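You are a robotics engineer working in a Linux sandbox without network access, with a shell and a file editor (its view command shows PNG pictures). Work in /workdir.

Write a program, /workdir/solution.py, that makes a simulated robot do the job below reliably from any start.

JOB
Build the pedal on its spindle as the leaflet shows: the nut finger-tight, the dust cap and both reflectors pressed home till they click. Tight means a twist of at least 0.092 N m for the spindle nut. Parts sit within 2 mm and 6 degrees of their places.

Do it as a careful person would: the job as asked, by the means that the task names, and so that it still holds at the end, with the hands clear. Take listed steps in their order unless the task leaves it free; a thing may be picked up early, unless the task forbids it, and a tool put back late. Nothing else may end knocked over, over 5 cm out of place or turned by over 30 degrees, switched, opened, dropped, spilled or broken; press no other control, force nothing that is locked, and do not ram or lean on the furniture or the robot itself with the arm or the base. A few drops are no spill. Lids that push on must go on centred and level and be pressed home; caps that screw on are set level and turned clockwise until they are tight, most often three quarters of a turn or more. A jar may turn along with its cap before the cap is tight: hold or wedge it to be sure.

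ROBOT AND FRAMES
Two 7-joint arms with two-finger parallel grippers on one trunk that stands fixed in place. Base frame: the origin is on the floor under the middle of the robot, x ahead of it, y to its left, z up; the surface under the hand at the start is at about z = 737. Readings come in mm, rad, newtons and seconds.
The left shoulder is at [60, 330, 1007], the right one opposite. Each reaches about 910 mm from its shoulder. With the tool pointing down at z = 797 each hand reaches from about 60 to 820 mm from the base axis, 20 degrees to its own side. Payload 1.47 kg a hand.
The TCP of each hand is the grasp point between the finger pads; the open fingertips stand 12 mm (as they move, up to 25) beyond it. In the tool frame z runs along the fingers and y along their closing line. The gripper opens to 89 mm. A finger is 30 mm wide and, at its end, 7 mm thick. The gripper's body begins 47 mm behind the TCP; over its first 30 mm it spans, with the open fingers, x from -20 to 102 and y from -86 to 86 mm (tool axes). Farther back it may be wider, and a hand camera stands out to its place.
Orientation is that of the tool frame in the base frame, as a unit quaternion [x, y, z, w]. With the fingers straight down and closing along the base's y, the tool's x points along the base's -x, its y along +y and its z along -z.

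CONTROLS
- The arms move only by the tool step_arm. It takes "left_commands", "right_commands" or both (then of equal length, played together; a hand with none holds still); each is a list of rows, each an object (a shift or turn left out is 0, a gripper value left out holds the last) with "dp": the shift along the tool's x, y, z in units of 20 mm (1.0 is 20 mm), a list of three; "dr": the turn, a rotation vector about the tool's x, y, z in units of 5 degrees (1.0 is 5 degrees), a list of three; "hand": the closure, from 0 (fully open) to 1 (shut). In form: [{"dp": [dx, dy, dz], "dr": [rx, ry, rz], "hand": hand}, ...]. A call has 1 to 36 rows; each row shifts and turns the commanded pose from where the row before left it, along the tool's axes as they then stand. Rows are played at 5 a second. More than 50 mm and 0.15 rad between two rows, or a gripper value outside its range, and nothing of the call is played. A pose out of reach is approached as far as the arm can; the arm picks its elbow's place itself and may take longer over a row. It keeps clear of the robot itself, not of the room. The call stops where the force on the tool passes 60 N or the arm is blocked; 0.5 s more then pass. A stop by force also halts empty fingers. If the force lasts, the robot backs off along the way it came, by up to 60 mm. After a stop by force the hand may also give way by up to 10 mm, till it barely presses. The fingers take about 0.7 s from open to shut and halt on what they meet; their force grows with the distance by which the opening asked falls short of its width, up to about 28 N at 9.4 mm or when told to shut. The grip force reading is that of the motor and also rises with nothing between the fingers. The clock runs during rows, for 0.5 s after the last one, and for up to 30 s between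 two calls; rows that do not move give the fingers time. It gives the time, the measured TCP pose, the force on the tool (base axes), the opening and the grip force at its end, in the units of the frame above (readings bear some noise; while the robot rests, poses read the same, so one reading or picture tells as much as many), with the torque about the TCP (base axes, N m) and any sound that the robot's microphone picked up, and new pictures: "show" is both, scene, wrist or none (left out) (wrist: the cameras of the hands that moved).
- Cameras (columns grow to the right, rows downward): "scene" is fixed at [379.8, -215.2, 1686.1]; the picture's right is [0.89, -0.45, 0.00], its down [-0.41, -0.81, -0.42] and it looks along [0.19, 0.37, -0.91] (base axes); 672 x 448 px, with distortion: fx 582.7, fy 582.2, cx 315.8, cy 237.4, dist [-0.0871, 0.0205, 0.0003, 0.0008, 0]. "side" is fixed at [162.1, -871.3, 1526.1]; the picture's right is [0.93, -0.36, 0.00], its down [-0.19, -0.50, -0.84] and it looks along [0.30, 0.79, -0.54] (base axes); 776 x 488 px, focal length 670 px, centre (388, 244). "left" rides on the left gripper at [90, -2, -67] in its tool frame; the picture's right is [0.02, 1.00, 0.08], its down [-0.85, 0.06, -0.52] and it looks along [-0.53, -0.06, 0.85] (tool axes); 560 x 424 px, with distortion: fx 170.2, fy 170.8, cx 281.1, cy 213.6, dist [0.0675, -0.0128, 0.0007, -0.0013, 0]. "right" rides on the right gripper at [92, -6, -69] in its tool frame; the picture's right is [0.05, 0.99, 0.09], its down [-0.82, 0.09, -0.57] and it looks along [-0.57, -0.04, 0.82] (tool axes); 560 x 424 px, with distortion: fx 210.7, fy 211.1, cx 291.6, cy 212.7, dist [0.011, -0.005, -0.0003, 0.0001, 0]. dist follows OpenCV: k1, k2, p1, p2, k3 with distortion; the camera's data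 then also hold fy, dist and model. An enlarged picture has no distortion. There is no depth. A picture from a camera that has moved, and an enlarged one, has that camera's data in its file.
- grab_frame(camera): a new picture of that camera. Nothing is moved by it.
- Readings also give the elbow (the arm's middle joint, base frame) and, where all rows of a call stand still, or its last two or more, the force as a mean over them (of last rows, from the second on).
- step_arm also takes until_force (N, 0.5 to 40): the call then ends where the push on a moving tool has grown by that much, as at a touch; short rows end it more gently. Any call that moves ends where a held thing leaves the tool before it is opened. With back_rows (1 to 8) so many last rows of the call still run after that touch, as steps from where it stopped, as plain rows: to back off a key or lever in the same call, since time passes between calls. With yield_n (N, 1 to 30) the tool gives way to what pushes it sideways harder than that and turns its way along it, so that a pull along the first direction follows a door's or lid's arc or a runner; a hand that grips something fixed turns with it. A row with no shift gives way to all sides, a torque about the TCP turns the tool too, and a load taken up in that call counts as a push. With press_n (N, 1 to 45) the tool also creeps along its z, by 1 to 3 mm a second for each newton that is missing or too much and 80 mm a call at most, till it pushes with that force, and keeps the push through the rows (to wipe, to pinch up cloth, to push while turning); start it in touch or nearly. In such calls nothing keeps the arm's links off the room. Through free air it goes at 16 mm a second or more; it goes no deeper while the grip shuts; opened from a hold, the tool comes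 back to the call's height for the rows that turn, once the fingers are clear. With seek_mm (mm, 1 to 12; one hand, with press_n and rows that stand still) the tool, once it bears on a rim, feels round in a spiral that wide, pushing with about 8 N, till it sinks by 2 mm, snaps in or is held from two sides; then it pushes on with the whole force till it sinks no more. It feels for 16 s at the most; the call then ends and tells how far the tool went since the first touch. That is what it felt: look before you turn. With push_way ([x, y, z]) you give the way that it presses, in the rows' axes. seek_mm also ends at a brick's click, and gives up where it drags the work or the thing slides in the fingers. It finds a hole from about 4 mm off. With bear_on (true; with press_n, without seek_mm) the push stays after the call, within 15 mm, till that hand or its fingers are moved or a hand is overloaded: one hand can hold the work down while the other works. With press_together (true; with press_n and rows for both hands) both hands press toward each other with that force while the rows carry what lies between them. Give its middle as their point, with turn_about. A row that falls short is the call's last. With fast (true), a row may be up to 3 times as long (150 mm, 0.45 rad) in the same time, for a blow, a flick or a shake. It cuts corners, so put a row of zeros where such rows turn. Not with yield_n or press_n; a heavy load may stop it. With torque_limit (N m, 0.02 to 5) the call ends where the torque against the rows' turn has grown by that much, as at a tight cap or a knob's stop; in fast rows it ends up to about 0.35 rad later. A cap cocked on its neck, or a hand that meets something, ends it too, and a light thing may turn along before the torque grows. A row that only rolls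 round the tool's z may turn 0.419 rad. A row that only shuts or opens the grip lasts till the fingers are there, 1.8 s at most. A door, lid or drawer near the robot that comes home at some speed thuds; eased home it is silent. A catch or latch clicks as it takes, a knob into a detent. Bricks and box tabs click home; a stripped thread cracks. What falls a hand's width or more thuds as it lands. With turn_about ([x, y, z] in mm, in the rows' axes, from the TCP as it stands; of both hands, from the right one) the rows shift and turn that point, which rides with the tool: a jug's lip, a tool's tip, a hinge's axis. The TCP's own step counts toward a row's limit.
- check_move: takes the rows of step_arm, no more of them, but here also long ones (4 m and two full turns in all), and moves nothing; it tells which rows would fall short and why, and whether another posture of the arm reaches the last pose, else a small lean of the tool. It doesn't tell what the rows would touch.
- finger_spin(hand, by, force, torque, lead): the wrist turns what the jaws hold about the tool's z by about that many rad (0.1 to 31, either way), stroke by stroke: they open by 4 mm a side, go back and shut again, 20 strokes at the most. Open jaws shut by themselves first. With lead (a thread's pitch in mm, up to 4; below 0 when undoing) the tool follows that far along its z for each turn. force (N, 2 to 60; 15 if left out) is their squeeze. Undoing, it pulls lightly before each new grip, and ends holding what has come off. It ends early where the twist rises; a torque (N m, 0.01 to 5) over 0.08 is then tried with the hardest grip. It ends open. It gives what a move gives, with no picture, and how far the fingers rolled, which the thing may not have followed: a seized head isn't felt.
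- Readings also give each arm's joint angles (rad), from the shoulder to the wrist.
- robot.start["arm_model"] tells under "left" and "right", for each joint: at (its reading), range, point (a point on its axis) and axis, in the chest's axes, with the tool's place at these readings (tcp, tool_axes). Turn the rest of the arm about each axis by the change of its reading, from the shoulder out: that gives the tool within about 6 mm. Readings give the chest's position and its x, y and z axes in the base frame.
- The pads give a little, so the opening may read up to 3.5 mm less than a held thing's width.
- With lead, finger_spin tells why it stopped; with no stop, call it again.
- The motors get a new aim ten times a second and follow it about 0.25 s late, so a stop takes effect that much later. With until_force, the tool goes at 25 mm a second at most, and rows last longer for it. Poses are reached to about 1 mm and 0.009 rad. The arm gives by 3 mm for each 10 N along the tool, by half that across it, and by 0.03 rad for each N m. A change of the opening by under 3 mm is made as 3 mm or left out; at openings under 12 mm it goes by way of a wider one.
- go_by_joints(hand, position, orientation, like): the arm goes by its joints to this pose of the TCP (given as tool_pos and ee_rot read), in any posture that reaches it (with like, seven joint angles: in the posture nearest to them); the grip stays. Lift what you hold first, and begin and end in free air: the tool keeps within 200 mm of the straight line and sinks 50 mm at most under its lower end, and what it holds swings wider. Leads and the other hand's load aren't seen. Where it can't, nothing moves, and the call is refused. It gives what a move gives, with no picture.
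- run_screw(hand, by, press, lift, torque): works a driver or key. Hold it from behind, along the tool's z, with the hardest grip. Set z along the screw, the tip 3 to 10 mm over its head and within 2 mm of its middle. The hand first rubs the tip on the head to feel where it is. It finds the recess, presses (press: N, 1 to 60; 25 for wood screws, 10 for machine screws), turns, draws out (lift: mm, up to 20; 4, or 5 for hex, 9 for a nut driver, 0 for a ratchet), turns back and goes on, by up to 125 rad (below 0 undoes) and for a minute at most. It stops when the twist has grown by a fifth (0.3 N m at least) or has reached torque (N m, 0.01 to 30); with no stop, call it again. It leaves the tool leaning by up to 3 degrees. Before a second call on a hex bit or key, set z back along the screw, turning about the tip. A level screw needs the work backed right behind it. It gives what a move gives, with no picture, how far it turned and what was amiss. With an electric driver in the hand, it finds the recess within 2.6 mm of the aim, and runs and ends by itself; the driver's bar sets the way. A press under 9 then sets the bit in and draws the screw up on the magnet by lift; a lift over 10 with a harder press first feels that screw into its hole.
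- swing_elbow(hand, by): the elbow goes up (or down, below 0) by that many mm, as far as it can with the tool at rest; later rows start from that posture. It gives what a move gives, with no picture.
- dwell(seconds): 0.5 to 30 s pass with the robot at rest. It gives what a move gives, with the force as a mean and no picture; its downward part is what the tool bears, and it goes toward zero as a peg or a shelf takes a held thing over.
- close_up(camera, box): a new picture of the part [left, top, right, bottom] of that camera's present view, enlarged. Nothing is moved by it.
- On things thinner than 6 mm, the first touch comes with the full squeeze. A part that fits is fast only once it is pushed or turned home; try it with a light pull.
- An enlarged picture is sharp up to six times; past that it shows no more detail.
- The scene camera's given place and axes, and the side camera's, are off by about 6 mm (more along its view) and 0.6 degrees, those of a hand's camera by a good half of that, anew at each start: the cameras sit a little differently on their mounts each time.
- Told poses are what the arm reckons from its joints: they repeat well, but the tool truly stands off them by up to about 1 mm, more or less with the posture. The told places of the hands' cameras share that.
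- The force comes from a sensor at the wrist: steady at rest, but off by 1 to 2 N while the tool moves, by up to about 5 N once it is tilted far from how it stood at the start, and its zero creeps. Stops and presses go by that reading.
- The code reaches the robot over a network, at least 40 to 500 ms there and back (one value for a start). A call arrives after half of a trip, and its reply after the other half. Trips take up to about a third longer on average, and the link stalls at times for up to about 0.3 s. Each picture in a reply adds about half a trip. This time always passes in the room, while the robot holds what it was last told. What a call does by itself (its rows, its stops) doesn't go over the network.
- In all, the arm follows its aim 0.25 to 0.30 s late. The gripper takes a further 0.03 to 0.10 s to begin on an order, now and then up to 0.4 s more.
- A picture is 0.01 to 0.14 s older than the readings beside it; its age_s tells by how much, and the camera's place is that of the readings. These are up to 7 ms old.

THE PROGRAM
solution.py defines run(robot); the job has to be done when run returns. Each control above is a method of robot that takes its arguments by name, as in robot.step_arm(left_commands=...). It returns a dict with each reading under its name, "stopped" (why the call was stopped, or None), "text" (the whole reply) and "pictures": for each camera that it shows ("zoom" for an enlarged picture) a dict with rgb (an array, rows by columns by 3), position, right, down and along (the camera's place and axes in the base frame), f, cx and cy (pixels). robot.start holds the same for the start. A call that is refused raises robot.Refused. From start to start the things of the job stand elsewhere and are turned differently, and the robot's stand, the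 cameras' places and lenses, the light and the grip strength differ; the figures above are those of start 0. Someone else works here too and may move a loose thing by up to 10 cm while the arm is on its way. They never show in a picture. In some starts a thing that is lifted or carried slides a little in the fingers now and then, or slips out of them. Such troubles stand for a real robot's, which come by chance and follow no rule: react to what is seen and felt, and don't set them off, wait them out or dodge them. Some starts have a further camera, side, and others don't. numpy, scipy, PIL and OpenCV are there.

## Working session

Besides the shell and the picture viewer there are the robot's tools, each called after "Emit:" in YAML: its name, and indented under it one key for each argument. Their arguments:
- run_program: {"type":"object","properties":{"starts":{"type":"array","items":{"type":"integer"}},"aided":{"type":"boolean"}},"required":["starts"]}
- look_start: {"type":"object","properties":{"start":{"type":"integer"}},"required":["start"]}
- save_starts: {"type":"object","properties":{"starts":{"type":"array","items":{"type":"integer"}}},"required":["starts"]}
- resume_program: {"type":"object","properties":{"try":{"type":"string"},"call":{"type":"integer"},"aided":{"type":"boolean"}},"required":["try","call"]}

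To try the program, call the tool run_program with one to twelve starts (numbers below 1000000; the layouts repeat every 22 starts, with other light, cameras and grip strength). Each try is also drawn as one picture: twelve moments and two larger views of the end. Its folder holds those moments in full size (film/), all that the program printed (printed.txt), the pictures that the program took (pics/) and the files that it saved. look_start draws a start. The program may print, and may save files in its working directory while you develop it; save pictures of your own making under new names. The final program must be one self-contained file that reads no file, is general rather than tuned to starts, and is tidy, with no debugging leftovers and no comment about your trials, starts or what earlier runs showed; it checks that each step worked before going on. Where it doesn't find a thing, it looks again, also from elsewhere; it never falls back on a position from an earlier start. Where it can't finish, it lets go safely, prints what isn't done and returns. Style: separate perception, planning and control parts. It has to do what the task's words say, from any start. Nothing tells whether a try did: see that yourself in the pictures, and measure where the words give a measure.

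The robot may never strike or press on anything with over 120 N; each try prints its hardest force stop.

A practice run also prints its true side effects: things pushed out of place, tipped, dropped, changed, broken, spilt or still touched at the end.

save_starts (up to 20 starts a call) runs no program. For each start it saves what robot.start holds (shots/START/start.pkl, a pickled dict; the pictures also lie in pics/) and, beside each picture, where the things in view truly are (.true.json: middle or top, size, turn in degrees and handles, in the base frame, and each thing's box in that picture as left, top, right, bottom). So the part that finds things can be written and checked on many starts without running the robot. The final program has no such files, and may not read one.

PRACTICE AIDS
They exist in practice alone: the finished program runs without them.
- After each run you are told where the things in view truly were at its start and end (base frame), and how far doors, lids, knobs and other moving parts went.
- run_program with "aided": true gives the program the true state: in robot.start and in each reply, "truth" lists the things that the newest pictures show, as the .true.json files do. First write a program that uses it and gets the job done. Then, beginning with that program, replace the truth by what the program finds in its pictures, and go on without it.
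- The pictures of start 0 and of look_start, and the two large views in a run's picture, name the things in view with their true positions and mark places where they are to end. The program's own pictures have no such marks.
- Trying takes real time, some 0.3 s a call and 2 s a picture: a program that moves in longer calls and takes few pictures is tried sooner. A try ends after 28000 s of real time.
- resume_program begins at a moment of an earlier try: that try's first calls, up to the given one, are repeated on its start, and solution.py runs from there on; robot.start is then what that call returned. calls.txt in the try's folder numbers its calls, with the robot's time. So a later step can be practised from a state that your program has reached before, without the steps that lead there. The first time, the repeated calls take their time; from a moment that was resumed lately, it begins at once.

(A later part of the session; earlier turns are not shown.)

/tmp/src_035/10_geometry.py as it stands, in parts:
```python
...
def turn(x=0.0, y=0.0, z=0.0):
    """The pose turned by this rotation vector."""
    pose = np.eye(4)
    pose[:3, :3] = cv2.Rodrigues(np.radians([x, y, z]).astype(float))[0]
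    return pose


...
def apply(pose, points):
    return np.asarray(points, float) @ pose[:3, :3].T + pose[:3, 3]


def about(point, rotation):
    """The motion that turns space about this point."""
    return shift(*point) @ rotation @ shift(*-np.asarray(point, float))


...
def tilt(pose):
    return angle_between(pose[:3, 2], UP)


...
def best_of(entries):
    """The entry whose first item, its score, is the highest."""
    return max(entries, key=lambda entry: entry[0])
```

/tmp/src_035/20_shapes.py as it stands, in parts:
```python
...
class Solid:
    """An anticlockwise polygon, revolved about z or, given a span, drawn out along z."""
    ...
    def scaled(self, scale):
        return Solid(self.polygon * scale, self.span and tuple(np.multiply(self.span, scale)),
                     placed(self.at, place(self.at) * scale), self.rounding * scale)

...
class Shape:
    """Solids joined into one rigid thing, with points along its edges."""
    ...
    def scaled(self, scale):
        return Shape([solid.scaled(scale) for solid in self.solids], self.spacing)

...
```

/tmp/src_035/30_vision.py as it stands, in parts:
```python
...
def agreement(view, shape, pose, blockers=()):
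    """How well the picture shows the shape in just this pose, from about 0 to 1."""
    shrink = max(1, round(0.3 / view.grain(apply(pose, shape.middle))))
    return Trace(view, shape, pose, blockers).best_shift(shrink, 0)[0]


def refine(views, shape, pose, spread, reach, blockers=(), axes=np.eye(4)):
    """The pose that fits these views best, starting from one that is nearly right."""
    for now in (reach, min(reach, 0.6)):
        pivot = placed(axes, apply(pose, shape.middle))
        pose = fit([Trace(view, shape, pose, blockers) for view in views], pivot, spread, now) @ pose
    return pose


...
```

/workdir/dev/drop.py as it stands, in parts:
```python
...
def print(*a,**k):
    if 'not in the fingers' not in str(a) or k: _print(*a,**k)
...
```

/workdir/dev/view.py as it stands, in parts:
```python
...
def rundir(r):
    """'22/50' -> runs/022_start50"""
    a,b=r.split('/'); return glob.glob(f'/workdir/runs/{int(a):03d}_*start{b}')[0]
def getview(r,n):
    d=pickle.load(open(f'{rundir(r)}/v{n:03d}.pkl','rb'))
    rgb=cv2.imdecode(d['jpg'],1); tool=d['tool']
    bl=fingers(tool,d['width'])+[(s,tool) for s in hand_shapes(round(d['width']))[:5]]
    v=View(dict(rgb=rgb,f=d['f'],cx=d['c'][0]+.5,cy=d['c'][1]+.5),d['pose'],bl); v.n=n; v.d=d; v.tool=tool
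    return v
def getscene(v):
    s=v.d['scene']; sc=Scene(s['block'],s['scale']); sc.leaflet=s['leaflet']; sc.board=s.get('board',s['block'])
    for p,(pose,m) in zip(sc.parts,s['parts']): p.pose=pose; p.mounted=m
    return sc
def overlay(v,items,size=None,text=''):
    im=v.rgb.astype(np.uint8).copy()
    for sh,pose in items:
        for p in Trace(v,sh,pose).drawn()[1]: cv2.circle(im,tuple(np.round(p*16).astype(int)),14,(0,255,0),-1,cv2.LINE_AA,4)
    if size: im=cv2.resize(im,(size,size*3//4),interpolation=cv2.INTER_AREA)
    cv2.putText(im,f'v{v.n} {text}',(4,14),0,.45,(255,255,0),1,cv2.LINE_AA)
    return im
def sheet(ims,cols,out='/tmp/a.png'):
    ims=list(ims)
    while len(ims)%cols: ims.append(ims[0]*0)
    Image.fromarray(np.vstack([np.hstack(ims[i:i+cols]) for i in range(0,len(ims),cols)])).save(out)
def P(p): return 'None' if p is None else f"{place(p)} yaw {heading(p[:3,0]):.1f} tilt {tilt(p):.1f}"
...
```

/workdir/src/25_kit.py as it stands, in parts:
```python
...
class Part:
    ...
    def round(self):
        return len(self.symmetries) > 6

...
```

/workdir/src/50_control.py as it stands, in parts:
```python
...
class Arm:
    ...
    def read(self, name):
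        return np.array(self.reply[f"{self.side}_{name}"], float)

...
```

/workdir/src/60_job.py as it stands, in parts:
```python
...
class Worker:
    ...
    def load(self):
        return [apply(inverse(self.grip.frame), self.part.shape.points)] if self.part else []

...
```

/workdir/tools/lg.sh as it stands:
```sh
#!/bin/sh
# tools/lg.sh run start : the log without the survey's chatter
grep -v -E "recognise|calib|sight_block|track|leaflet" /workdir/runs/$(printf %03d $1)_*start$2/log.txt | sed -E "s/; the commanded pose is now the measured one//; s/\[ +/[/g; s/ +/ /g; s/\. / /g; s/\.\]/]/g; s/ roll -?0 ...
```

Emit:
run_program:
  starts: [111,112,120,122,124,125,127,129,97,110]

```text
start 111: the program ran to its end; ended at 1588 s after 1012 calls; force stops 1, the hardest at 60 N; side effects: none; picture: runs/038_start111/film.png
truly, at the start (base frame, mm): pedal seal middle [574.0, -111.0, 765.0], turned 91.0 degrees; red sealed bearing middle [620.0, 176.0, 766.0], turned 74.0 degrees; pedal body middle [524.0, 180.0, 784.0], turned 14.0 degrees; green sealed bearing middle [689.0, 165.0, 767.0], turned -83.0 degrees; spindle nut middle [784.0, -33.0, 760.0], turned -89.0 degrees; dust cap middle [508.0, -80.0, 754.0], turned -70.0 degrees; pedal reflector middle [736.0, -107.0, 781.0], turned 90.0 degrees; pedal reflector middle [741.0, -152.0, 781.0], turned 83.0 degrees; spindle block middle [651.0, 25.0, 822.0], turned -99.0 degrees
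truly, at the end (base frame, mm): pedal seal middle [654.0, 27.0, 797.0], turned 92.0 degrees; red sealed bearing middle [654.0, 27.0, 802.0], turned 36.0 degrees; pedal body middle [654.0, 27.0, 837.0], turned 81.0 degrees; green sealed bearing middle [654.0, 27.0, 875.0], turned -102.0 degrees; spindle nut middle [654.0, 27.0, 883.0], turned -168.0 degrees; dust cap middle [654.0, 26.0, 884.0], turned -31.0 degrees; pedal reflector middle [660.0, 68.0, 841.0], turned 82.0 degrees; pedal reflector middle [647.0, -14.0, 840.0], turned 79.0 degrees
seal: fitted
red bearing: fitted
body: fitted
green bearing: fitted
nut: it could not be taken from where it was last seen
nut: it has turned in the fingers
nut: fitted
dust cap: fitted
first reflector: fitted
second reflector: fitted
real 1832 cpu 147 views 121 elbow 378.0

start 112: the program ran to its end; ended at 749 s after 541 calls; force stops 0; side effects: none; picture: runs/038_start112/film.png
truly, at the start (base frame, mm): pedal seal middle [673.0, 142.0, 758.0], turned 71.0 degrees; red sealed bearing middle [606.0, 143.0, 759.0], turned -91.0 degrees; pedal body middle [616.0, 237.0, 777.0], turned -144.0 degrees; green sealed bearing middle [603.0, -141.0, 760.0], turned 87.0 degrees; spindle nut middle [518.0, 87.0, 741.0], turned 93.0 degrees; dust cap middle [516.0, 159.0, 747.0], turned 60.0 degrees; pedal reflector middle [754.0, -126.0, 774.0], turned 80.0 degrees; pedal reflector middle [759.0, -168.0, 774.0], turned 72.0 degrees
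truly, at the end (base frame, mm): pedal seal middle [660.0, 2.0, 790.0], turned 65.0 degrees; red sealed bearing middle [660.0, 2.0, 795.0], turned -97.0 degrees; pedal body middle [660.0, 0.0, 829.0], turned 145.0 degrees; green sealed bearing middle [603.0, -140.0, 760.0], turned 87.0 degrees; spindle nut middle [518.0, 87.0, 741.0], turned 93.0 degrees; dust cap middle [516.0, 159.0, 747.0], turned 60.0 degrees; pedal reflector middle [755.0, -124.0, 774.0], turned 80.0 degrees; pedal reflector middle [759.0, -167.0, 774.0], turned 72.0 degrees
seal: fitted
red bearing: fitted
body: the spindle did not show where it was
body: no hand can get at it
body: no hand can get at it
body: no hand can get at it
body: no hand can get at it
body: no hand can get at it
Stopped, as the body could not be fitted. Not done: body, green bearing, nut, dust cap, first reflector, second reflector.
real 920 cpu 58 views 50 elbow 446.9

start 120: the simulator could not run this start; take another

start 122: the program ran to its end; ended at 1538 s after 823 calls; force stops 0; side effects: none; picture: runs/038_start122/film.png
truly, at the start (base frame, mm): pedal seal middle [600.0, 175.0, 755.0], turned -101.0 degrees; red sealed bearing middle [666.0, 163.0, 756.0], turned -83.0 degrees; pedal body middle [757.0, 168.0, 786.0], turned 48.0 degrees; green sealed bearing middle [547.0, -107.0, 757.0], turned -116.0 degrees; spindle nut middle [699.0, 119.0, 750.0], turned -111.0 degrees; dust cap middle [628.0, -154.0, 756.0], turned -167.0 degrees; pedal reflector middle [696.0, -95.0, 771.0], turned 96.0 degrees; pedal reflector middle [688.0, -146.0, 771.0], turned -91.0 degrees; spindle block middle [627.0, 24.0, 811.0], turned -101.0 degrees; pedal board middle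 [656.0, 18.0, 746.0], turned -101.0 degrees
truly, at the end (base frame, mm): pedal seal middle [630.0, 25.0, 787.0], turned -68.0 degrees; red sealed bearing middle [630.0, 25.0, 792.0], turned -60.0 degrees; pedal body middle [630.0, 25.0, 827.0], turned -106.0 degrees; green sealed bearing middle [630.0, 25.0, 864.0], turned -86.0 degrees; spindle nut middle [629.0, 25.0, 872.0], turned -48.0 degrees; dust cap middle [630.0, 26.0, 873.0], turned -159.0 degrees; pedal reflector middle [641.0, 65.0, 829.0], turned 72.0 degrees; pedal reflector middle [618.0, -15.0, 831.0], turned -107.0 degrees
seal: fitted
red bearing: fitted
body: fitted
green bearing: fitted
nut: it could not be taken from where it was last seen
nut: fitted
dust cap: fitted
first reflector: fitted
second reflector: fitted
real 1971 cpu 157 views 115 elbow 414.1

start 124: the program ran to its end; ended at 1275 s after 805 calls; force stops 0; side effects: none; picture: runs/038_start124/film.png
truly, at the start (base frame, mm): pedal seal middle [553.0, 97.0, 762.0], turned -68.0 degrees; red sealed bearing middle [620.0, 108.0, 763.0], turned -71.0 degrees; pedal body middle [660.0, 202.0, 780.0], turned 178.0 degrees; green sealed bearing middle [595.0, -167.0, 764.0], turned -96.0 degrees; spindle nut middle [659.0, -232.0, 746.0], turned 76.0 degrees; dust cap middle [787.0, 27.0, 752.0], turned 96.0 degrees; pedal reflector middle [715.0, -99.0, 777.0], turned 116.0 degrees; pedal reflector middle [764.0, -129.0, 777.0], turned 111.0 degrees; spindle block middle [624.0, -27.0, 814.0], turned -81.0 degrees
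truly, at the end (base frame, mm): pedal seal middle [628.0, -25.0, 792.0], turned -51.0 degrees; red sealed bearing middle [628.0, -25.0, 796.0], turned -46.0 degrees; pedal body middle [628.0, -25.0, 829.0], turned 94.0 degrees; green sealed bearing middle [628.0, -25.0, 863.0], turned -90.0 degrees; spindle nut middle [628.0, -25.0, 871.0], turned 43.0 degrees; dust cap middle [628.0, -25.0, 872.0], turned 84.0 degrees; pedal reflector middle [625.0, 14.0, 831.0], turned 95.0 degrees; pedal reflector middle [631.0, -64.0, 832.0], turned 94.0 degrees
seal: fitted
red bearing: fitted
body: fitted
green bearing: fitted
nut: fitted
dust cap: the hand met something on its way in
dust cap: fitted
first reflector: fitted
second reflector: fitted
real 1477 cpu 121 views 110 elbow 374.1

start 125: the program ran to its end; ended at 1390 s after 961 calls; force stops 0; side effects: none; picture: runs/038_start125/film.png
truly, at the start (base frame, mm): pedal seal middle [567.0, -205.0, 771.0], turned 58.0 degrees; red sealed bearing middle [618.0, 88.0, 772.0], turned -73.0 degrees; pedal body middle [731.0, 135.0, 802.0], turned 134.0 degrees; green sealed bearing middle [551.0, 84.0, 772.0], turned -87.0 degrees; spindle nut middle [807.0, -15.0, 753.0], turned 7.0 degrees; dust cap middle [523.0, 41.0, 771.0], turned -33.0 degrees; pedal reflector middle [724.0, -140.0, 787.0], turned 89.0 degrees; pedal reflector middle [743.0, -211.0, 787.0], turned 78.0 degrees; spindle block middle [614.0, -57.0, 827.0], turned -87.0 degrees; pedal board middle [644.0, -55.0, 762.0], turned -87.0 degrees
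truly, at the end (base frame, mm): pedal seal middle [617.0, -55.0, 803.0], turned 66.0 degrees; red sealed bearing middle [617.0, -55.0, 808.0], turned -50.0 degrees; pedal body middle [617.0, -55.0, 843.0], turned 96.0 degrees; green sealed bearing middle [617.0, -55.0, 880.0], turned -89.0 degrees; spindle nut middle [617.0, -55.0, 889.0], turned 48.0 degrees; dust cap middle [617.0, -55.0, 889.0], turned -26.0 degrees; pedal reflector middle [621.0, -97.0, 845.0], turned 95.0 degrees; pedal reflector middle [613.0, -14.0, 846.0], turned 94.0 degrees
seal: fitted
red bearing: fitted
body: fitted
green bearing: fitted
nut: fitted
dust cap: fitted
first reflector: fitted
second reflector: fitted
real 1794 cpu 146 views 106 elbow 368.1

start 127: the program ran to its end; ended at 1562 s after 991 calls; force stops 0; side effects: none; picture: runs/038_start127/film.png
truly, at the start (base frame, mm): pedal seal middle [646.0, 109.0, 755.0], turned 99.0 degrees; red sealed bearing middle [711.0, 99.0, 756.0], turned -109.0 degrees; pedal body middle [548.0, 107.0, 774.0], turned 100.0 degrees; green sealed bearing middle [585.0, -164.0, 757.0], turned -107.0 degrees; spindle nut middle [778.0, 98.0, 750.0], turned -72.0 degrees; dust cap middle [711.0, -278.0, 744.0], turned 80.0 degrees; pedal reflector middle [731.0, -145.0, 771.0], turned 92.0 degrees; pedal reflector middle [742.0, -222.0, 771.0], turned 92.0 degrees; spindle block middle [667.0, -38.0, 810.0], turned -102.0 degrees; pedal board middle [696.0, -44.0, 747.0], turned -102.0 degrees
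truly, at the end (base frame, mm): pedal seal middle [668.0, -37.0, 786.0], turned 46.0 degrees; red sealed bearing middle [668.0, -37.0, 791.0], turned -103.0 degrees; pedal body middle [668.0, -37.0, 825.0], turned 78.0 degrees; green sealed bearing middle [668.0, -37.0, 861.0], turned -39.0 degrees; spindle nut middle [668.0, -37.0, 869.0], turned -146.0 degrees; dust cap middle [668.0, -38.0, 870.0], turned 79.0 degrees; pedal reflector middle [660.0, -77.0, 828.0], turned 78.0 degrees; pedal reflector middle [676.0, 2.0, 828.0], turned 78.0 degrees
seal: fitted
red bearing: fitted
body: the body is not in the fingers
body: the hand met something on its way in
body: fitted
green bearing: it has turned in the fingers
green bearing: fitted
nut: it did not come away in the fingers
nut: fitted
dust cap: fitted
first reflector: fitted
second reflector: fitted
real 1834 cpu 224 views 143 elbow 409.9

start 129: the program ran to its end; ended at 1324 s after 761 calls; force stops 0; side effects: none; picture: runs/038_start129/film.png
truly, at the start (base frame, mm): pedal seal middle [574.0, -112.0, 758.0], turned -88.0 degrees; red sealed bearing middle [599.0, 155.0, 759.0], turned 73.0 degrees; pedal body middle [639.0, -127.0, 787.0], turned 160.0 degrees; green sealed bearing middle [665.0, 149.0, 760.0], turned -96.0 degrees; spindle nut middle [571.0, 47.0, 753.0], turned 160.0 degrees; dust cap middle [825.0, -181.0, 748.0], turned -125.0 degrees; pedal reflector middle [715.0, -111.0, 773.0], turned 77.0 degrees; pedal reflector middle [741.0, -114.0, 773.0], turned 93.0 degrees; spindle block middle [638.0, 17.0, 811.0], turned -96.0 degrees; pedal board middle [666.0, 14.0, 750.0], turned -96.0 degrees
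truly, at the end (base frame, mm): pedal seal middle [639.0, 17.0, 788.0], turned -59.0 degrees; red sealed bearing middle [639.0, 17.0, 792.0], turned 85.0 degrees; pedal body middle [639.0, 17.0, 825.0], turned -96.0 degrees; green sealed bearing middle [639.0, 17.0, 860.0], turned -91.0 degrees; spindle nut middle [639.0, 17.0, 868.0], turned 179.0 degrees; dust cap middle [639.0, 17.0, 868.0], turned -92.0 degrees; pedal reflector middle [644.0, 55.0, 828.0], turned 84.0 degrees; pedal reflector middle [635.0, -22.0, 828.0], turned 84.0 degrees
seal: fitted
red bearing: fitted
body: fitted
green bearing: fitted
nut: fitted
dust cap: fitted
first reflector: fitted
second reflector: fitted
real 1665 cpu 127 views 107 elbow 411.9

start 97: the program ran to its end; ended at 1074 s after 681 calls; force stops 0; side effects: none; picture: runs/038_start97/film.png
truly, at the start (base frame, mm): pedal seal middle [590.0, 109.0, 752.0], turned 96.0 degrees; red sealed bearing middle [589.0, -162.0, 753.0], turned -89.0 degrees; pedal body middle [669.0, 207.0, 769.0], turned -129.0 degrees; green sealed bearing middle [655.0, 108.0, 753.0], turned -89.0 degrees; spindle nut middle [504.0, 134.0, 735.0], turned -42.0 degrees; dust cap middle [850.0, 65.0, 745.0], turned 137.0 degrees; pedal reflector middle [738.0, -100.0, 766.0], turned -94.0 degrees; pedal reflector middle [732.0, -189.0, 766.0], turned 83.0 degrees; scrap tray middle [808.0, -721.0, 744.0], turned -87.0 degrees; rusty bearing middle [798.0, -826.0, 755.0], turned 93.0 degrees
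truly, at the end (base frame, mm): pedal seal middle [638.0, -32.0, 781.0], turned 37.0 degrees; red sealed bearing middle [638.0, -32.0, 786.0], turned -55.0 degrees; pedal body middle [638.0, -31.0, 819.0], turned 88.0 degrees; green sealed bearing middle [638.0, -31.0, 853.0], turned -92.0 degrees; spindle nut middle [638.0, -31.0, 861.0], turned 91.0 degrees; dust cap middle [848.0, 64.0, 742.0], turned 138.0 degrees; pedal reflector middle [739.0, -100.0, 766.0], turned -94.0 degrees; pedal reflector middle [733.0, -189.0, 766.0], turned 83.0 degrees
seal: fitted
red bearing: fitted
body: fitted
green bearing: fitted
nut: fitted
dust cap: it could not be taken from where it was last seen
dust cap: it could not be taken from where it was last seen
dust cap: the hand met something on its way in
dust cap: the left hand did not get where it was sent
dust cap: the left hand did not get where it was sent
dust cap: the left hand did not get where it was sent
dust cap: the left hand did not get where it was sent
dust cap: the left hand did not get where it was sent
Stopped, as the dust cap could not be fitted. Not done: dust cap, first reflector, second reflector.
real 1271 cpu 130 views 115 elbow 381.9

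start 110: the program ran to its end; ended at 1437 s after 1009 calls; force stops 0; side effects: none; picture: runs/038_start110/film.png
truly, at the start (base frame, mm): pedal seal middle [530.0, 157.0, 759.0], turned 93.0 degrees; red sealed bearing middle [603.0, 165.0, 760.0], turned 95.0 degrees; pedal body middle [426.0, -6.0, 753.0], turned -88.0 degrees; green sealed bearing middle [560.0, -131.0, 761.0], turned 94.0 degrees; spindle nut middle [530.0, -115.0, 754.0], turned -59.0 degrees; dust cap middle [640.0, 265.0, 748.0], turned -144.0 degrees; pedal reflector middle [696.0, -73.0, 775.0], turned 80.0 degrees; pedal reflector middle [741.0, -105.0, 775.0], turned -92.0 degrees; spindle block middle [600.0, 19.0, 815.0], turned -84.0 degrees; pedal board middle [630.0, 22.0, 750.0], turned -84.0 degrees
truly, at the end (base frame, mm): pedal seal middle [596.0, 15.0, 791.0], turned 120.0 degrees; red sealed bearing middle [596.0, 14.0, 796.0], turned 77.0 degrees; pedal body middle [595.0, 14.0, 831.0], turned 96.0 degrees; green sealed bearing middle [595.0, 14.0, 868.0], turned 104.0 degrees; spindle nut middle [595.0, 14.0, 877.0], turned -27.0 degrees; dust cap middle [595.0, 15.0, 877.0], turned -162.0 degrees; pedal reflector middle [591.0, 56.0, 834.0], turned 96.0 degrees; pedal reflector middle [600.0, -27.0, 834.0], turned 97.0 degrees
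seal: the hand met something on its way in
seal: fitted
red bearing: fitted
body: fitted
green bearing: fitted
nut: fitted
dust cap: fitted
first reflector: it could not be taken from where it was last seen
first reflector: it could not be taken from where it was last seen
first reflector: fitted
second reflector: fitted
real 1669 cpu 176 views 148 elbow 423.1
```

```bash
cd /workdir; tools/lg.sh 38 112 | awk '/transfer body/{f=1} f' | cut -c1-330 | head -50; grep track runs/038_start112/log.txt | cut -c1-300
```

```text
543 transfer body left cost 1.4 w 31 pick [625 240 828] face -174 lean 10 end [667 1 879] face 134 lean 10 h 0.0 foot [-19.47 -0 87.75]
573 loose body True [616.59 236.67 777.27] [616.59 236.67 737.1 ] yaw 35.8 table 737.1 38:0.63 39:0.75 =0.75 t0.2 38:0.54 39:0.59 =0.59 t179.4 g0.976/0.976 
573 transfer body left cost 1.5 w 31 pick [614 236 826] face -174 lean 10 end [657 2 877] face 149 lean 10 h 0.0 foot [-12.5 -0 87.95]
594 work_free True -3.8:-2 -6.7:-2 -9.6:-2 w 31.2
594 transfer body left cost 0.7 w 31 end [657 2 877] face 149 lean 10 h 0.0 foot [-12.5 -0 87.95]
598 not reached [0.95 0.98 -0.85] [-0.08 -0.08 -0.47]
603 fixture True [663.95 2.77 749.26] yaw -0.9 40:0.77 41:0.75 =0.75 t0.1
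603 held d(tool) [-0.21 0.09 -0.22] rot [-1.56 -0.43 8.36] 42:0.30 42:0.71
608 held d(tool) [0.18 -0.06 -0.07] rot [0.01 0.1 0.08] 43:0.67
616 press [9 5 1.8] 8.8 8.8:0 w 31.2
639 press [85 8 4] 74.1 74.1:3 74.2:8 74.1:10 74.0:0 w 31.2
642 touch body left cost 1.7 w 0 end [671 -1 900] face 149 lean 10 foot [-27.12 0 107.95]
649 fixture True [664.45 2.83 749.33] yaw -0.8 body [3.6 1.74 8.78] yaw -8.7 44:0.86 45:0.85 =0.83 t0.2 44:0.69 45:0.62 =0.68 t0.7 g0.978/0.976
649 touch body left cost 1.7 w 0 end [671 -1 900] face 149 lean 10 foot [-27.12 0 107.95]
675 press [18.8 14 3.5] 14.4 2.6:1>-1.6 10.0:0>-1.7 10.2:4 10.9:8 11.7:10 14.3:10 14.4:4['stopped in row 2 (left hand): the held thing left the tool'] 14.1:3 w 12.3
685 press [8.4 14 3.5] 4.0 3.6:5 3.7:8 3.8:12(-4,1) 3.9:13>1.7 4.0:15 4.0:4>1.8 w 12.3
700 press [8.4 30 3.5] 4.4 3.8:4(-5,3) 3.8:6 3.8:11(-5,3) 3.7:13 4.0:18(-4,3) 4.3:21 4.4:24(-4,4) 4.4:28 4.4:30(-4,4) 4.4:4 w 12.3
708 not reached [-1.63 -0.87 -1.09] [0.28 -0.06 -0.42]
712 fixture False [664.45 2.83 749.33] yaw -0.8 body [3.6 1.74 8.78] yaw -8.7 46:0.76 47:0.62 =0.74 t0.1 46:0.33 47:0.33 =0.29 t0.0 46:0.46 47:0.31 =0.27 t0.2
723 SETBACK the spindle did not show where it was
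723 touch body left cost 1.6 w 0 end [667 -3 900] face 149 lean 10 foot [-27.12 0 107.95]
730 not reached [-0.26 1.19 -0.39] [0.1 -0.26 -0.15]
734 fixture True [660.29 1.72 748.88] yaw -1.0 body [0.04 -2.62 0.68] yaw -34.2 49:0.57 50:0.76 =0.76 t0.2 49:0.40 50:0.37 =0.27 t0.1 49:0.56 50:0.46 =0.59 t0.4
734 touch body None
734 SETBACK no hand can get at it
734 touch body None
734 SETBACK no hand can get at it
734 touch body None
734 SETBACK no hand can get at it
734 touch body None
734 SETBACK no hand can get at it
734 touch body None
734 SETBACK no hand can get at it
734 SETBACK the body could not be fitted
745 not reached [-0.3 -0.6 1.6] [0.12 -0.48 -0.1 ]
[30/3/44] track [658.2   -0.16 749.2 ] yaw -0.8 tilt 0.0 [658.54  -0.4  749.2 ] yaw -0.8 tilt 0.0 v4:0.93 v4:0.82
[902/52/723] track [658.74   1.   749.33] yaw -1.0 tilt 0.0 [659.96   1.33 749.33] yaw -1.0 tilt 0.0 v48:0.95 v48:0.62
```

```bash
cd /workdir && tools/lg.sh 38 97 | awk '/transfer dust/{f=1} f' | cut -c1-330 | head -40; grep -E "recognise dust|leaflet" runs/038_start97/log.txt | cut -c1-250
```

```text
875 transfer dust cap None
875 SETBACK it could not be taken from where it was last seen
887 not reached [1.4 0.6 -0.8] [-0.12 0.1 0.1 ]
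894 UNWIND right [-0 -8 25 108 -1 69 25]
898 transfer dust cap None
898 SETBACK it could not be taken from where it was last seen
914 transfer dust cap left cost 4.3 w 30 pick [833 75 761] face 147 lean 45 end [637 -30 879] face 163 lean -0 h 0.9 foot [0 -0 25.68]
928 not reached [1.47 -2.3 1.39] [-0.37 0.38 -0.02]
932 loose dust cap True [848 65.09 746.4 ] [853.8 62.88 738.98] yaw -20.8 tilt 39.9 table 729.3 97:0.65 98:0.55 =0.57 t39.9 97:0.47 98:0.48 =0.43 t138.1 
932 transfer dust cap left cost 4.1 w 30 pick [838 69 759] face 159 lean 40 end [642 -34 876] face 163 lean -0 h 0.9 foot [0 -0 25.68]
940 reply left ["stopped in row 8 (left hand): the force on the tool changed by as much as was asked; the commanded pose now lies on the row's line, as far along as the tool got"] [836 69 762] face 159 lean 40 w 38.1 F [0.2 -0.8 -0.1]
942 SETBACK the hand met something on its way in
942 transfer dust cap left cost 6.1 w 30 pick [838 69 759] face 159 lean 40 end [642 -34 876] face 163 lean -0 h 0.9 foot [0 -0 25.68]
947 loose dust cap True [848.7 64.5 745.63] [853.89 64.25 737.47] yaw -2.7 tilt 32.5 table 729.4 99:0.61 100:0.68 =0.73 t32.5 99:0.53 100:0.65 =0.58 t147.5 
947 transfer dust cap left cost 6.3 w 30 pick [833 65 758] face 177 lean 32 end [637 -31 879] face 148 lean -0 h 0.9 foot [7 -0 28.68]
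955 reply left ["stopped in row 8 (left hand): the force on the tool changed by as much as was asked; the commanded pose now lies on the row's line, as far along as the tool got"] [831 65 759] face 177 lean 33 w 38.1 F [-0.5 -0.4 0.9]
959 work_free True -4.1:-1 -7.6:-1 -10.3:-1 w 30.4
959 transfer dust cap left cost 0.2 w 30 end [637 -31 879] face 148 lean -0 h 0.9 foot [7 -0 28.68]
966 fixture True [637.02 -31.03 742.99] yaw -1.4 body [0 0 0] yaw -90.3 101:0.44 102:0.73 =0.53 t0.0 101:0.46 102:0.73 =0.53 t0.0 101:0.75 102:0.70 =0.70 t0.1 g0.928/0.928
966 held d(tool) [0.39 -0.15 2.19] rot [0.08 1.45 0.22] 103:0.71
973 not reached [0.96 0.54 4.65] [0.33 0.66 -0.31]
975 not reached [0.26 -0.46 4.65] [-0.36 -0.1 0.28]
977 not reached [0.16 -0.56 4.45] [0.15 0.47 -0.31]
977 SETBACK the left hand did not get where it was sent
977 transfer dust cap left cost 0.3 w 30 end [631 -28 884] face 149 lean -1 h 0.9 foot [7.39 -0.15 30.87]
980 not reached [-0.76 0.23 -13.25] [0.23 -0.98 0.1 ]
983 fixture True [636.99 -30.73 742.85] yaw -1.5 body [0 0 0] yaw -90.1 104:0.77 105:0.62 =0.69 t0.0 104:0.76 105:0.76 =0.75 t0.2 g0.930/0.928
983 held d(tool) [-0.23 0.05 -0.9 ] rot [0.1 -0.04 0.32] 106:0.68
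988 not reached [0.49 -0.41 5 ] [-0.27 0.7 -0.03]
990 not reached [0.89 -0.01 4.9 ] [0.43 0.26 -0.04]
993 not reached [0.39 -0.61 4.6 ] [-0.09 0.53 -0.14]
993 SETBACK the left hand did not get where it was sent
993 transfer dust cap left cost 0.3 w 30 end [631 -27 883] face 149 lean -1 h 0.9 foot [7.16 -0.1 29.97]
995 not reached [-1.34 0.6 -14.4 ] [-0.29 -1.08 -0.23]
999 fixture True [637.32 -31.13 742.91] yaw -1.4 body [-0 -0 0] yaw -90.3 107:0.78 108:0.62 =0.68 t0.0 107:0.72 108:0.74 =0.72 t0.1 g0.927/0.928
999 held d(tool) [-0.2 0.14 -0.71] rot [0.11 0.16 0.08] 109:0.74
1003 not reached [0.77 -0.4 4.94] [0.28 0.74 -0.13]
1006 not reached [0.07 0.3 4.84] [-0.3 -0.06 -0.12]
1008 not reached [0.27 -0.7 4.44] [0.18 0.4 -0.13]
1008 SETBACK the left hand did not get where it was sent
[27/3/39] leaflet v5 [868.51 -31.49 731.61] yaw 3.6 tilt 0.0
[40/9/39] recognise dust cap [838.8   65.79 746.61] -> 0.71 [845.68  64.62 752.  ] yaw 30.3 tilt 164.6 v13:0.64 v13:0.68 v13:0.61 v13:0.73 v13:0.76 v13:0.71 
[1071/105/898] recognise dust cap [838.8   63.42 746.81] -> 0.73 [849.85  70.06 744.46] yaw 60.3 tilt 56.9 v87:0.56 v87:0.57 v87:0.47 v87:0.71 v87:0.73 v87:0.54 
[1088/110/914] recognise dust cap [838.8   63.06 746.81] -> 0.64 [849.65  64.37 745.37] yaw -34.7 tilt 63.8 v93:0.53 v93:0.62 v93:0.54 v93:0.63 v93:0.64 v93:0.54 
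[1090/111/914] recognise dust cap [837.2   75.06 746.81] -> 0.65 [845.06  65.87 751.84] yaw 29.6 tilt 166.8 v94:0.50 v94:0.63 v94:0.52 v94:0.63 v94:0.64 v94:0.65 
[1091/112/914] recognise dust cap [843.6   51.86 746.81] -> 0.66 [848.12  64.9  742.4 ] yaw -32.5 tilt 44.5 v95:0.58 v95:0.60 v95:0.55 v95:0.62 v95:0.66 v95:0.53 
[1093/113/914] recognise dust cap [ 588.8  -154.14  746.81] -> 0.24 [ 584.87 -160.04  765.48] yaw 149.6 tilt 90.0 v96:0.25 v96:0.24 v96:0.16 v96:0.21 v96:0.25 v96:0.21 
```

```bash
cd /workdir && python3 dev/view.py 3 440 38/97:-13,-97,-98,-99,-100,-103,99,100,103 && python3 - <<'E'
from PIL import Image; import numpy as np
a=np.array(Image.open('/tmp/a.png')).astype(float); Image.fromarray((255*(a/255)**0.6).astype(np.uint8)).save('/tmp/a.png')
import json,glob
for s in (31,53,75,97,9):
    for f in glob.glob(f'/workdir/shots/{s}/pics/*scene.true.json'):
        t=json.load(open(f)); t=t if isinstance(t,list) else t.get('things',t)
        print(s,[ (x['centre'],x['yaw'],x['tilt']) for x in t if 'dust' in x['name'] or 'leaflet' in x['name']])
E
```

```text
53 [([843.0, 63.0, 741.0], 136.0, 180)]
75 [([851.0, 64.0, 745.0], 134.0, 146)]
97 [([850.0, 65.0, 745.0], 137.0, 149)]
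9 [([842.0, 65.0, 741.0], 37.0, 0)]
```

View /tmp/a.png

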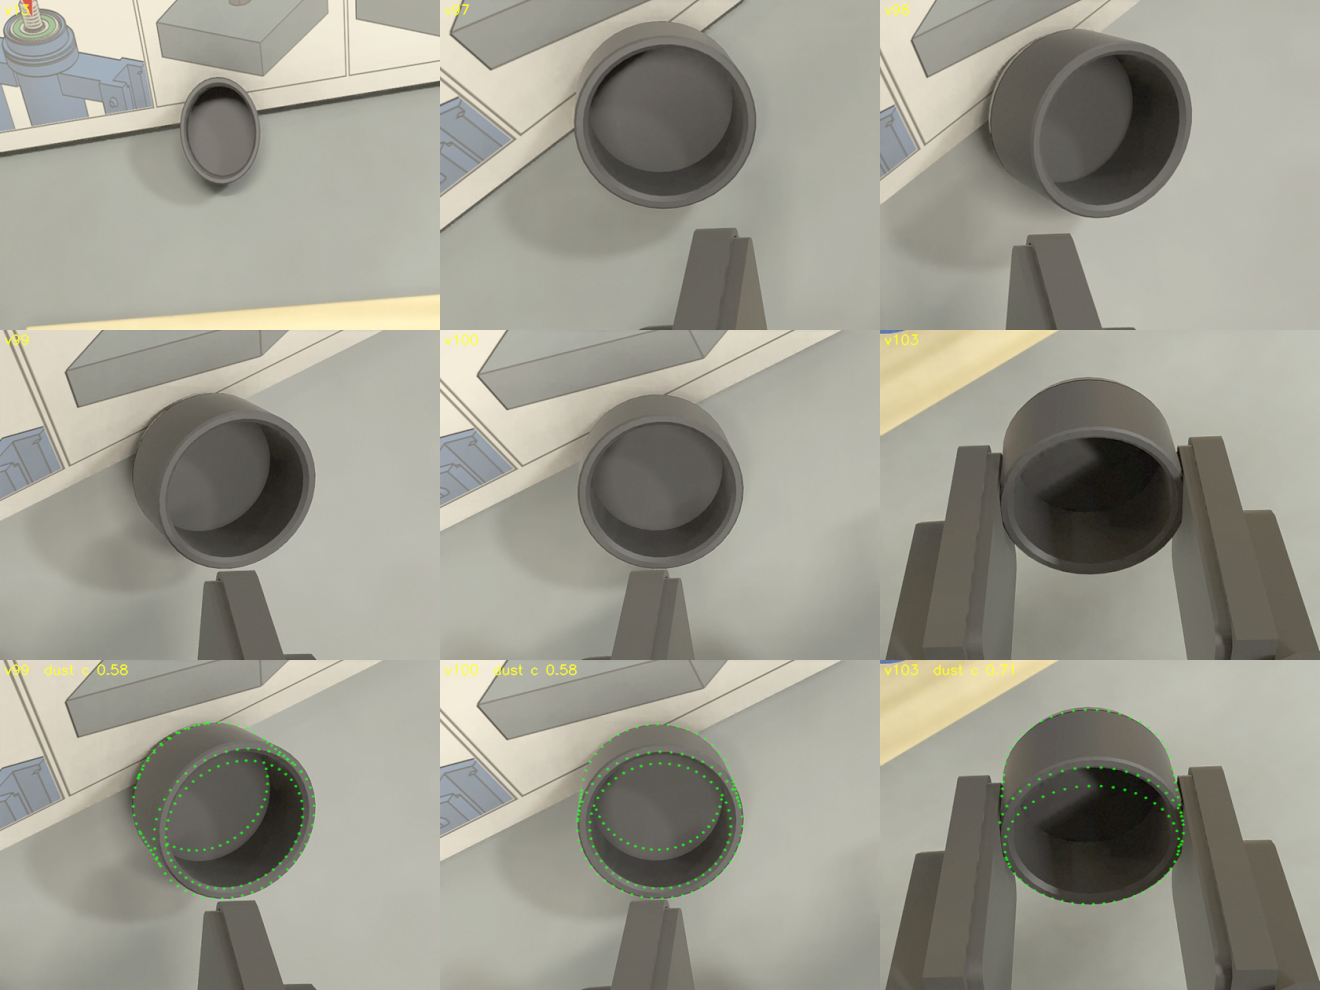

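```bash
cd /workdir && cat > /tmp/t8.py <<'E'
exec(open('/workdir/dev/view.py').read().split("if __name__")[0])
F=pickle.load(open(rundir('38/97')+'/fits.pkl','rb'))
pairs=[[getview('38/97',n),getview('38/97',n+1)] for n in (97,99)]
sc=getscene(pairs[0][0]); s=sc.scale; print(s)
def shape(ri,ch,chz,d,low=0):
    return Shape([Solid([(ri,chz+low),(ri+ch,low),(16.27,low),(16.27,15.56),(15.05,18.64),(0,21),(0,d),(ri,d)])]).scaled(s)
def fitall(sh,poses):
    out=[]
    for vs,p in zip(pairs,poses):
        for r in (1.5,1): p=refine(vs,sh,p,[4,4,4,10,10,10],r)
        out.append(p)
    return np.mean([agreement(v,sh,p) for vs,p in zip(pairs,out) for v in vs]),out
x=[13.9,.8,.8,17,0]; poses=[]
for vs in pairs:
    p0=F[vs[0].n]['dust cap'][0]; sh=shape(*x); c=[]
    for a in (-12,0,12):
        for b in (-12,0,12):
            p=about(apply(p0,sh.middle),turn(a,b))@p0
            for r in (2.5,1.5,1): p=refine(vs,sh,p,[4,4,4,10,10,10],r)
            c.append((np.mean([agreement(v,sh,p) for v in vs]),p))
    print([(round(a,2),round(tilt(p))) for a,p in c]); poses.append(best_of(c)[1])
best,poses=fitall(shape(*x),poses)
for step in (.6,.3,.15,.15):
    for i in range(5):
        for sg in (1,-1):
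            while 1:
                y=list(x); y[i]+=sg*step
                if min(y[:4])<0.1: break
                a,p=fitall(shape(*y),poses)
                if a<=best: break
                best,poses,x=a,p,y
    print(np.round(x,2),round(best,3),[P(p) for p in poses])
sheet([(255*(overlay(v,[(shape(*x),p)])/255)**.6).astype(np.uint8) for vs,p in zip(pairs,poses) for v in vs],2)
E
python3 /tmp/t8.py
```

```text
0.9283876889467416
[(np.float64(0.34), 127), (np.float64(0.45), 137), (np.float64(0.46), 149), (np.float64(0.39), 130), (np.float64(0.63), 144), (np.float64(0.77), 151), (np.float64(0.46), 137), (np.float64(0.57), 149), (np.float64(0.6), 153)]
[(np.float64(0.54), 144), (np.float64(0.59), 150), (np.float64(0.68), 157), (np.float64(0.64), 149), (np.float64(0.74), 152), (np.float64(0.74), 152), (np.float64(0.63), 146), (np.float64(0.74), 152), (np.float64(0.74), 152)]
[13.9  0.2  0.8 14.6  0. ] 0.83 ['[845.08  64.7  752.94] yaw -31.2 tilt 148.7', '[846.77  63.8  751.96] yaw -5.0 tilt 153.7']
[13.9  0.2  0.8 14.9  0. ] 0.833 ['[845.08  64.7  752.99] yaw -39.2 tilt 148.9', '[846.7   63.8  752.33] yaw -5.8 tilt 154.0']
[14.05  0.2   0.8  15.35 -0.15] 0.85 ['[845.23  64.67 752.89] yaw -31.4 tilt 149.2', '[846.61  63.74 752.31] yaw -5.6 tilt 153.7']
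[14.05  0.2   0.8  15.35 -0.15] 0.85 ['[845.23  64.67 752.89] yaw -31.4 tilt 149.2', '[846.61  63.74 752.31] yaw -5.6 tilt 153.7']
```

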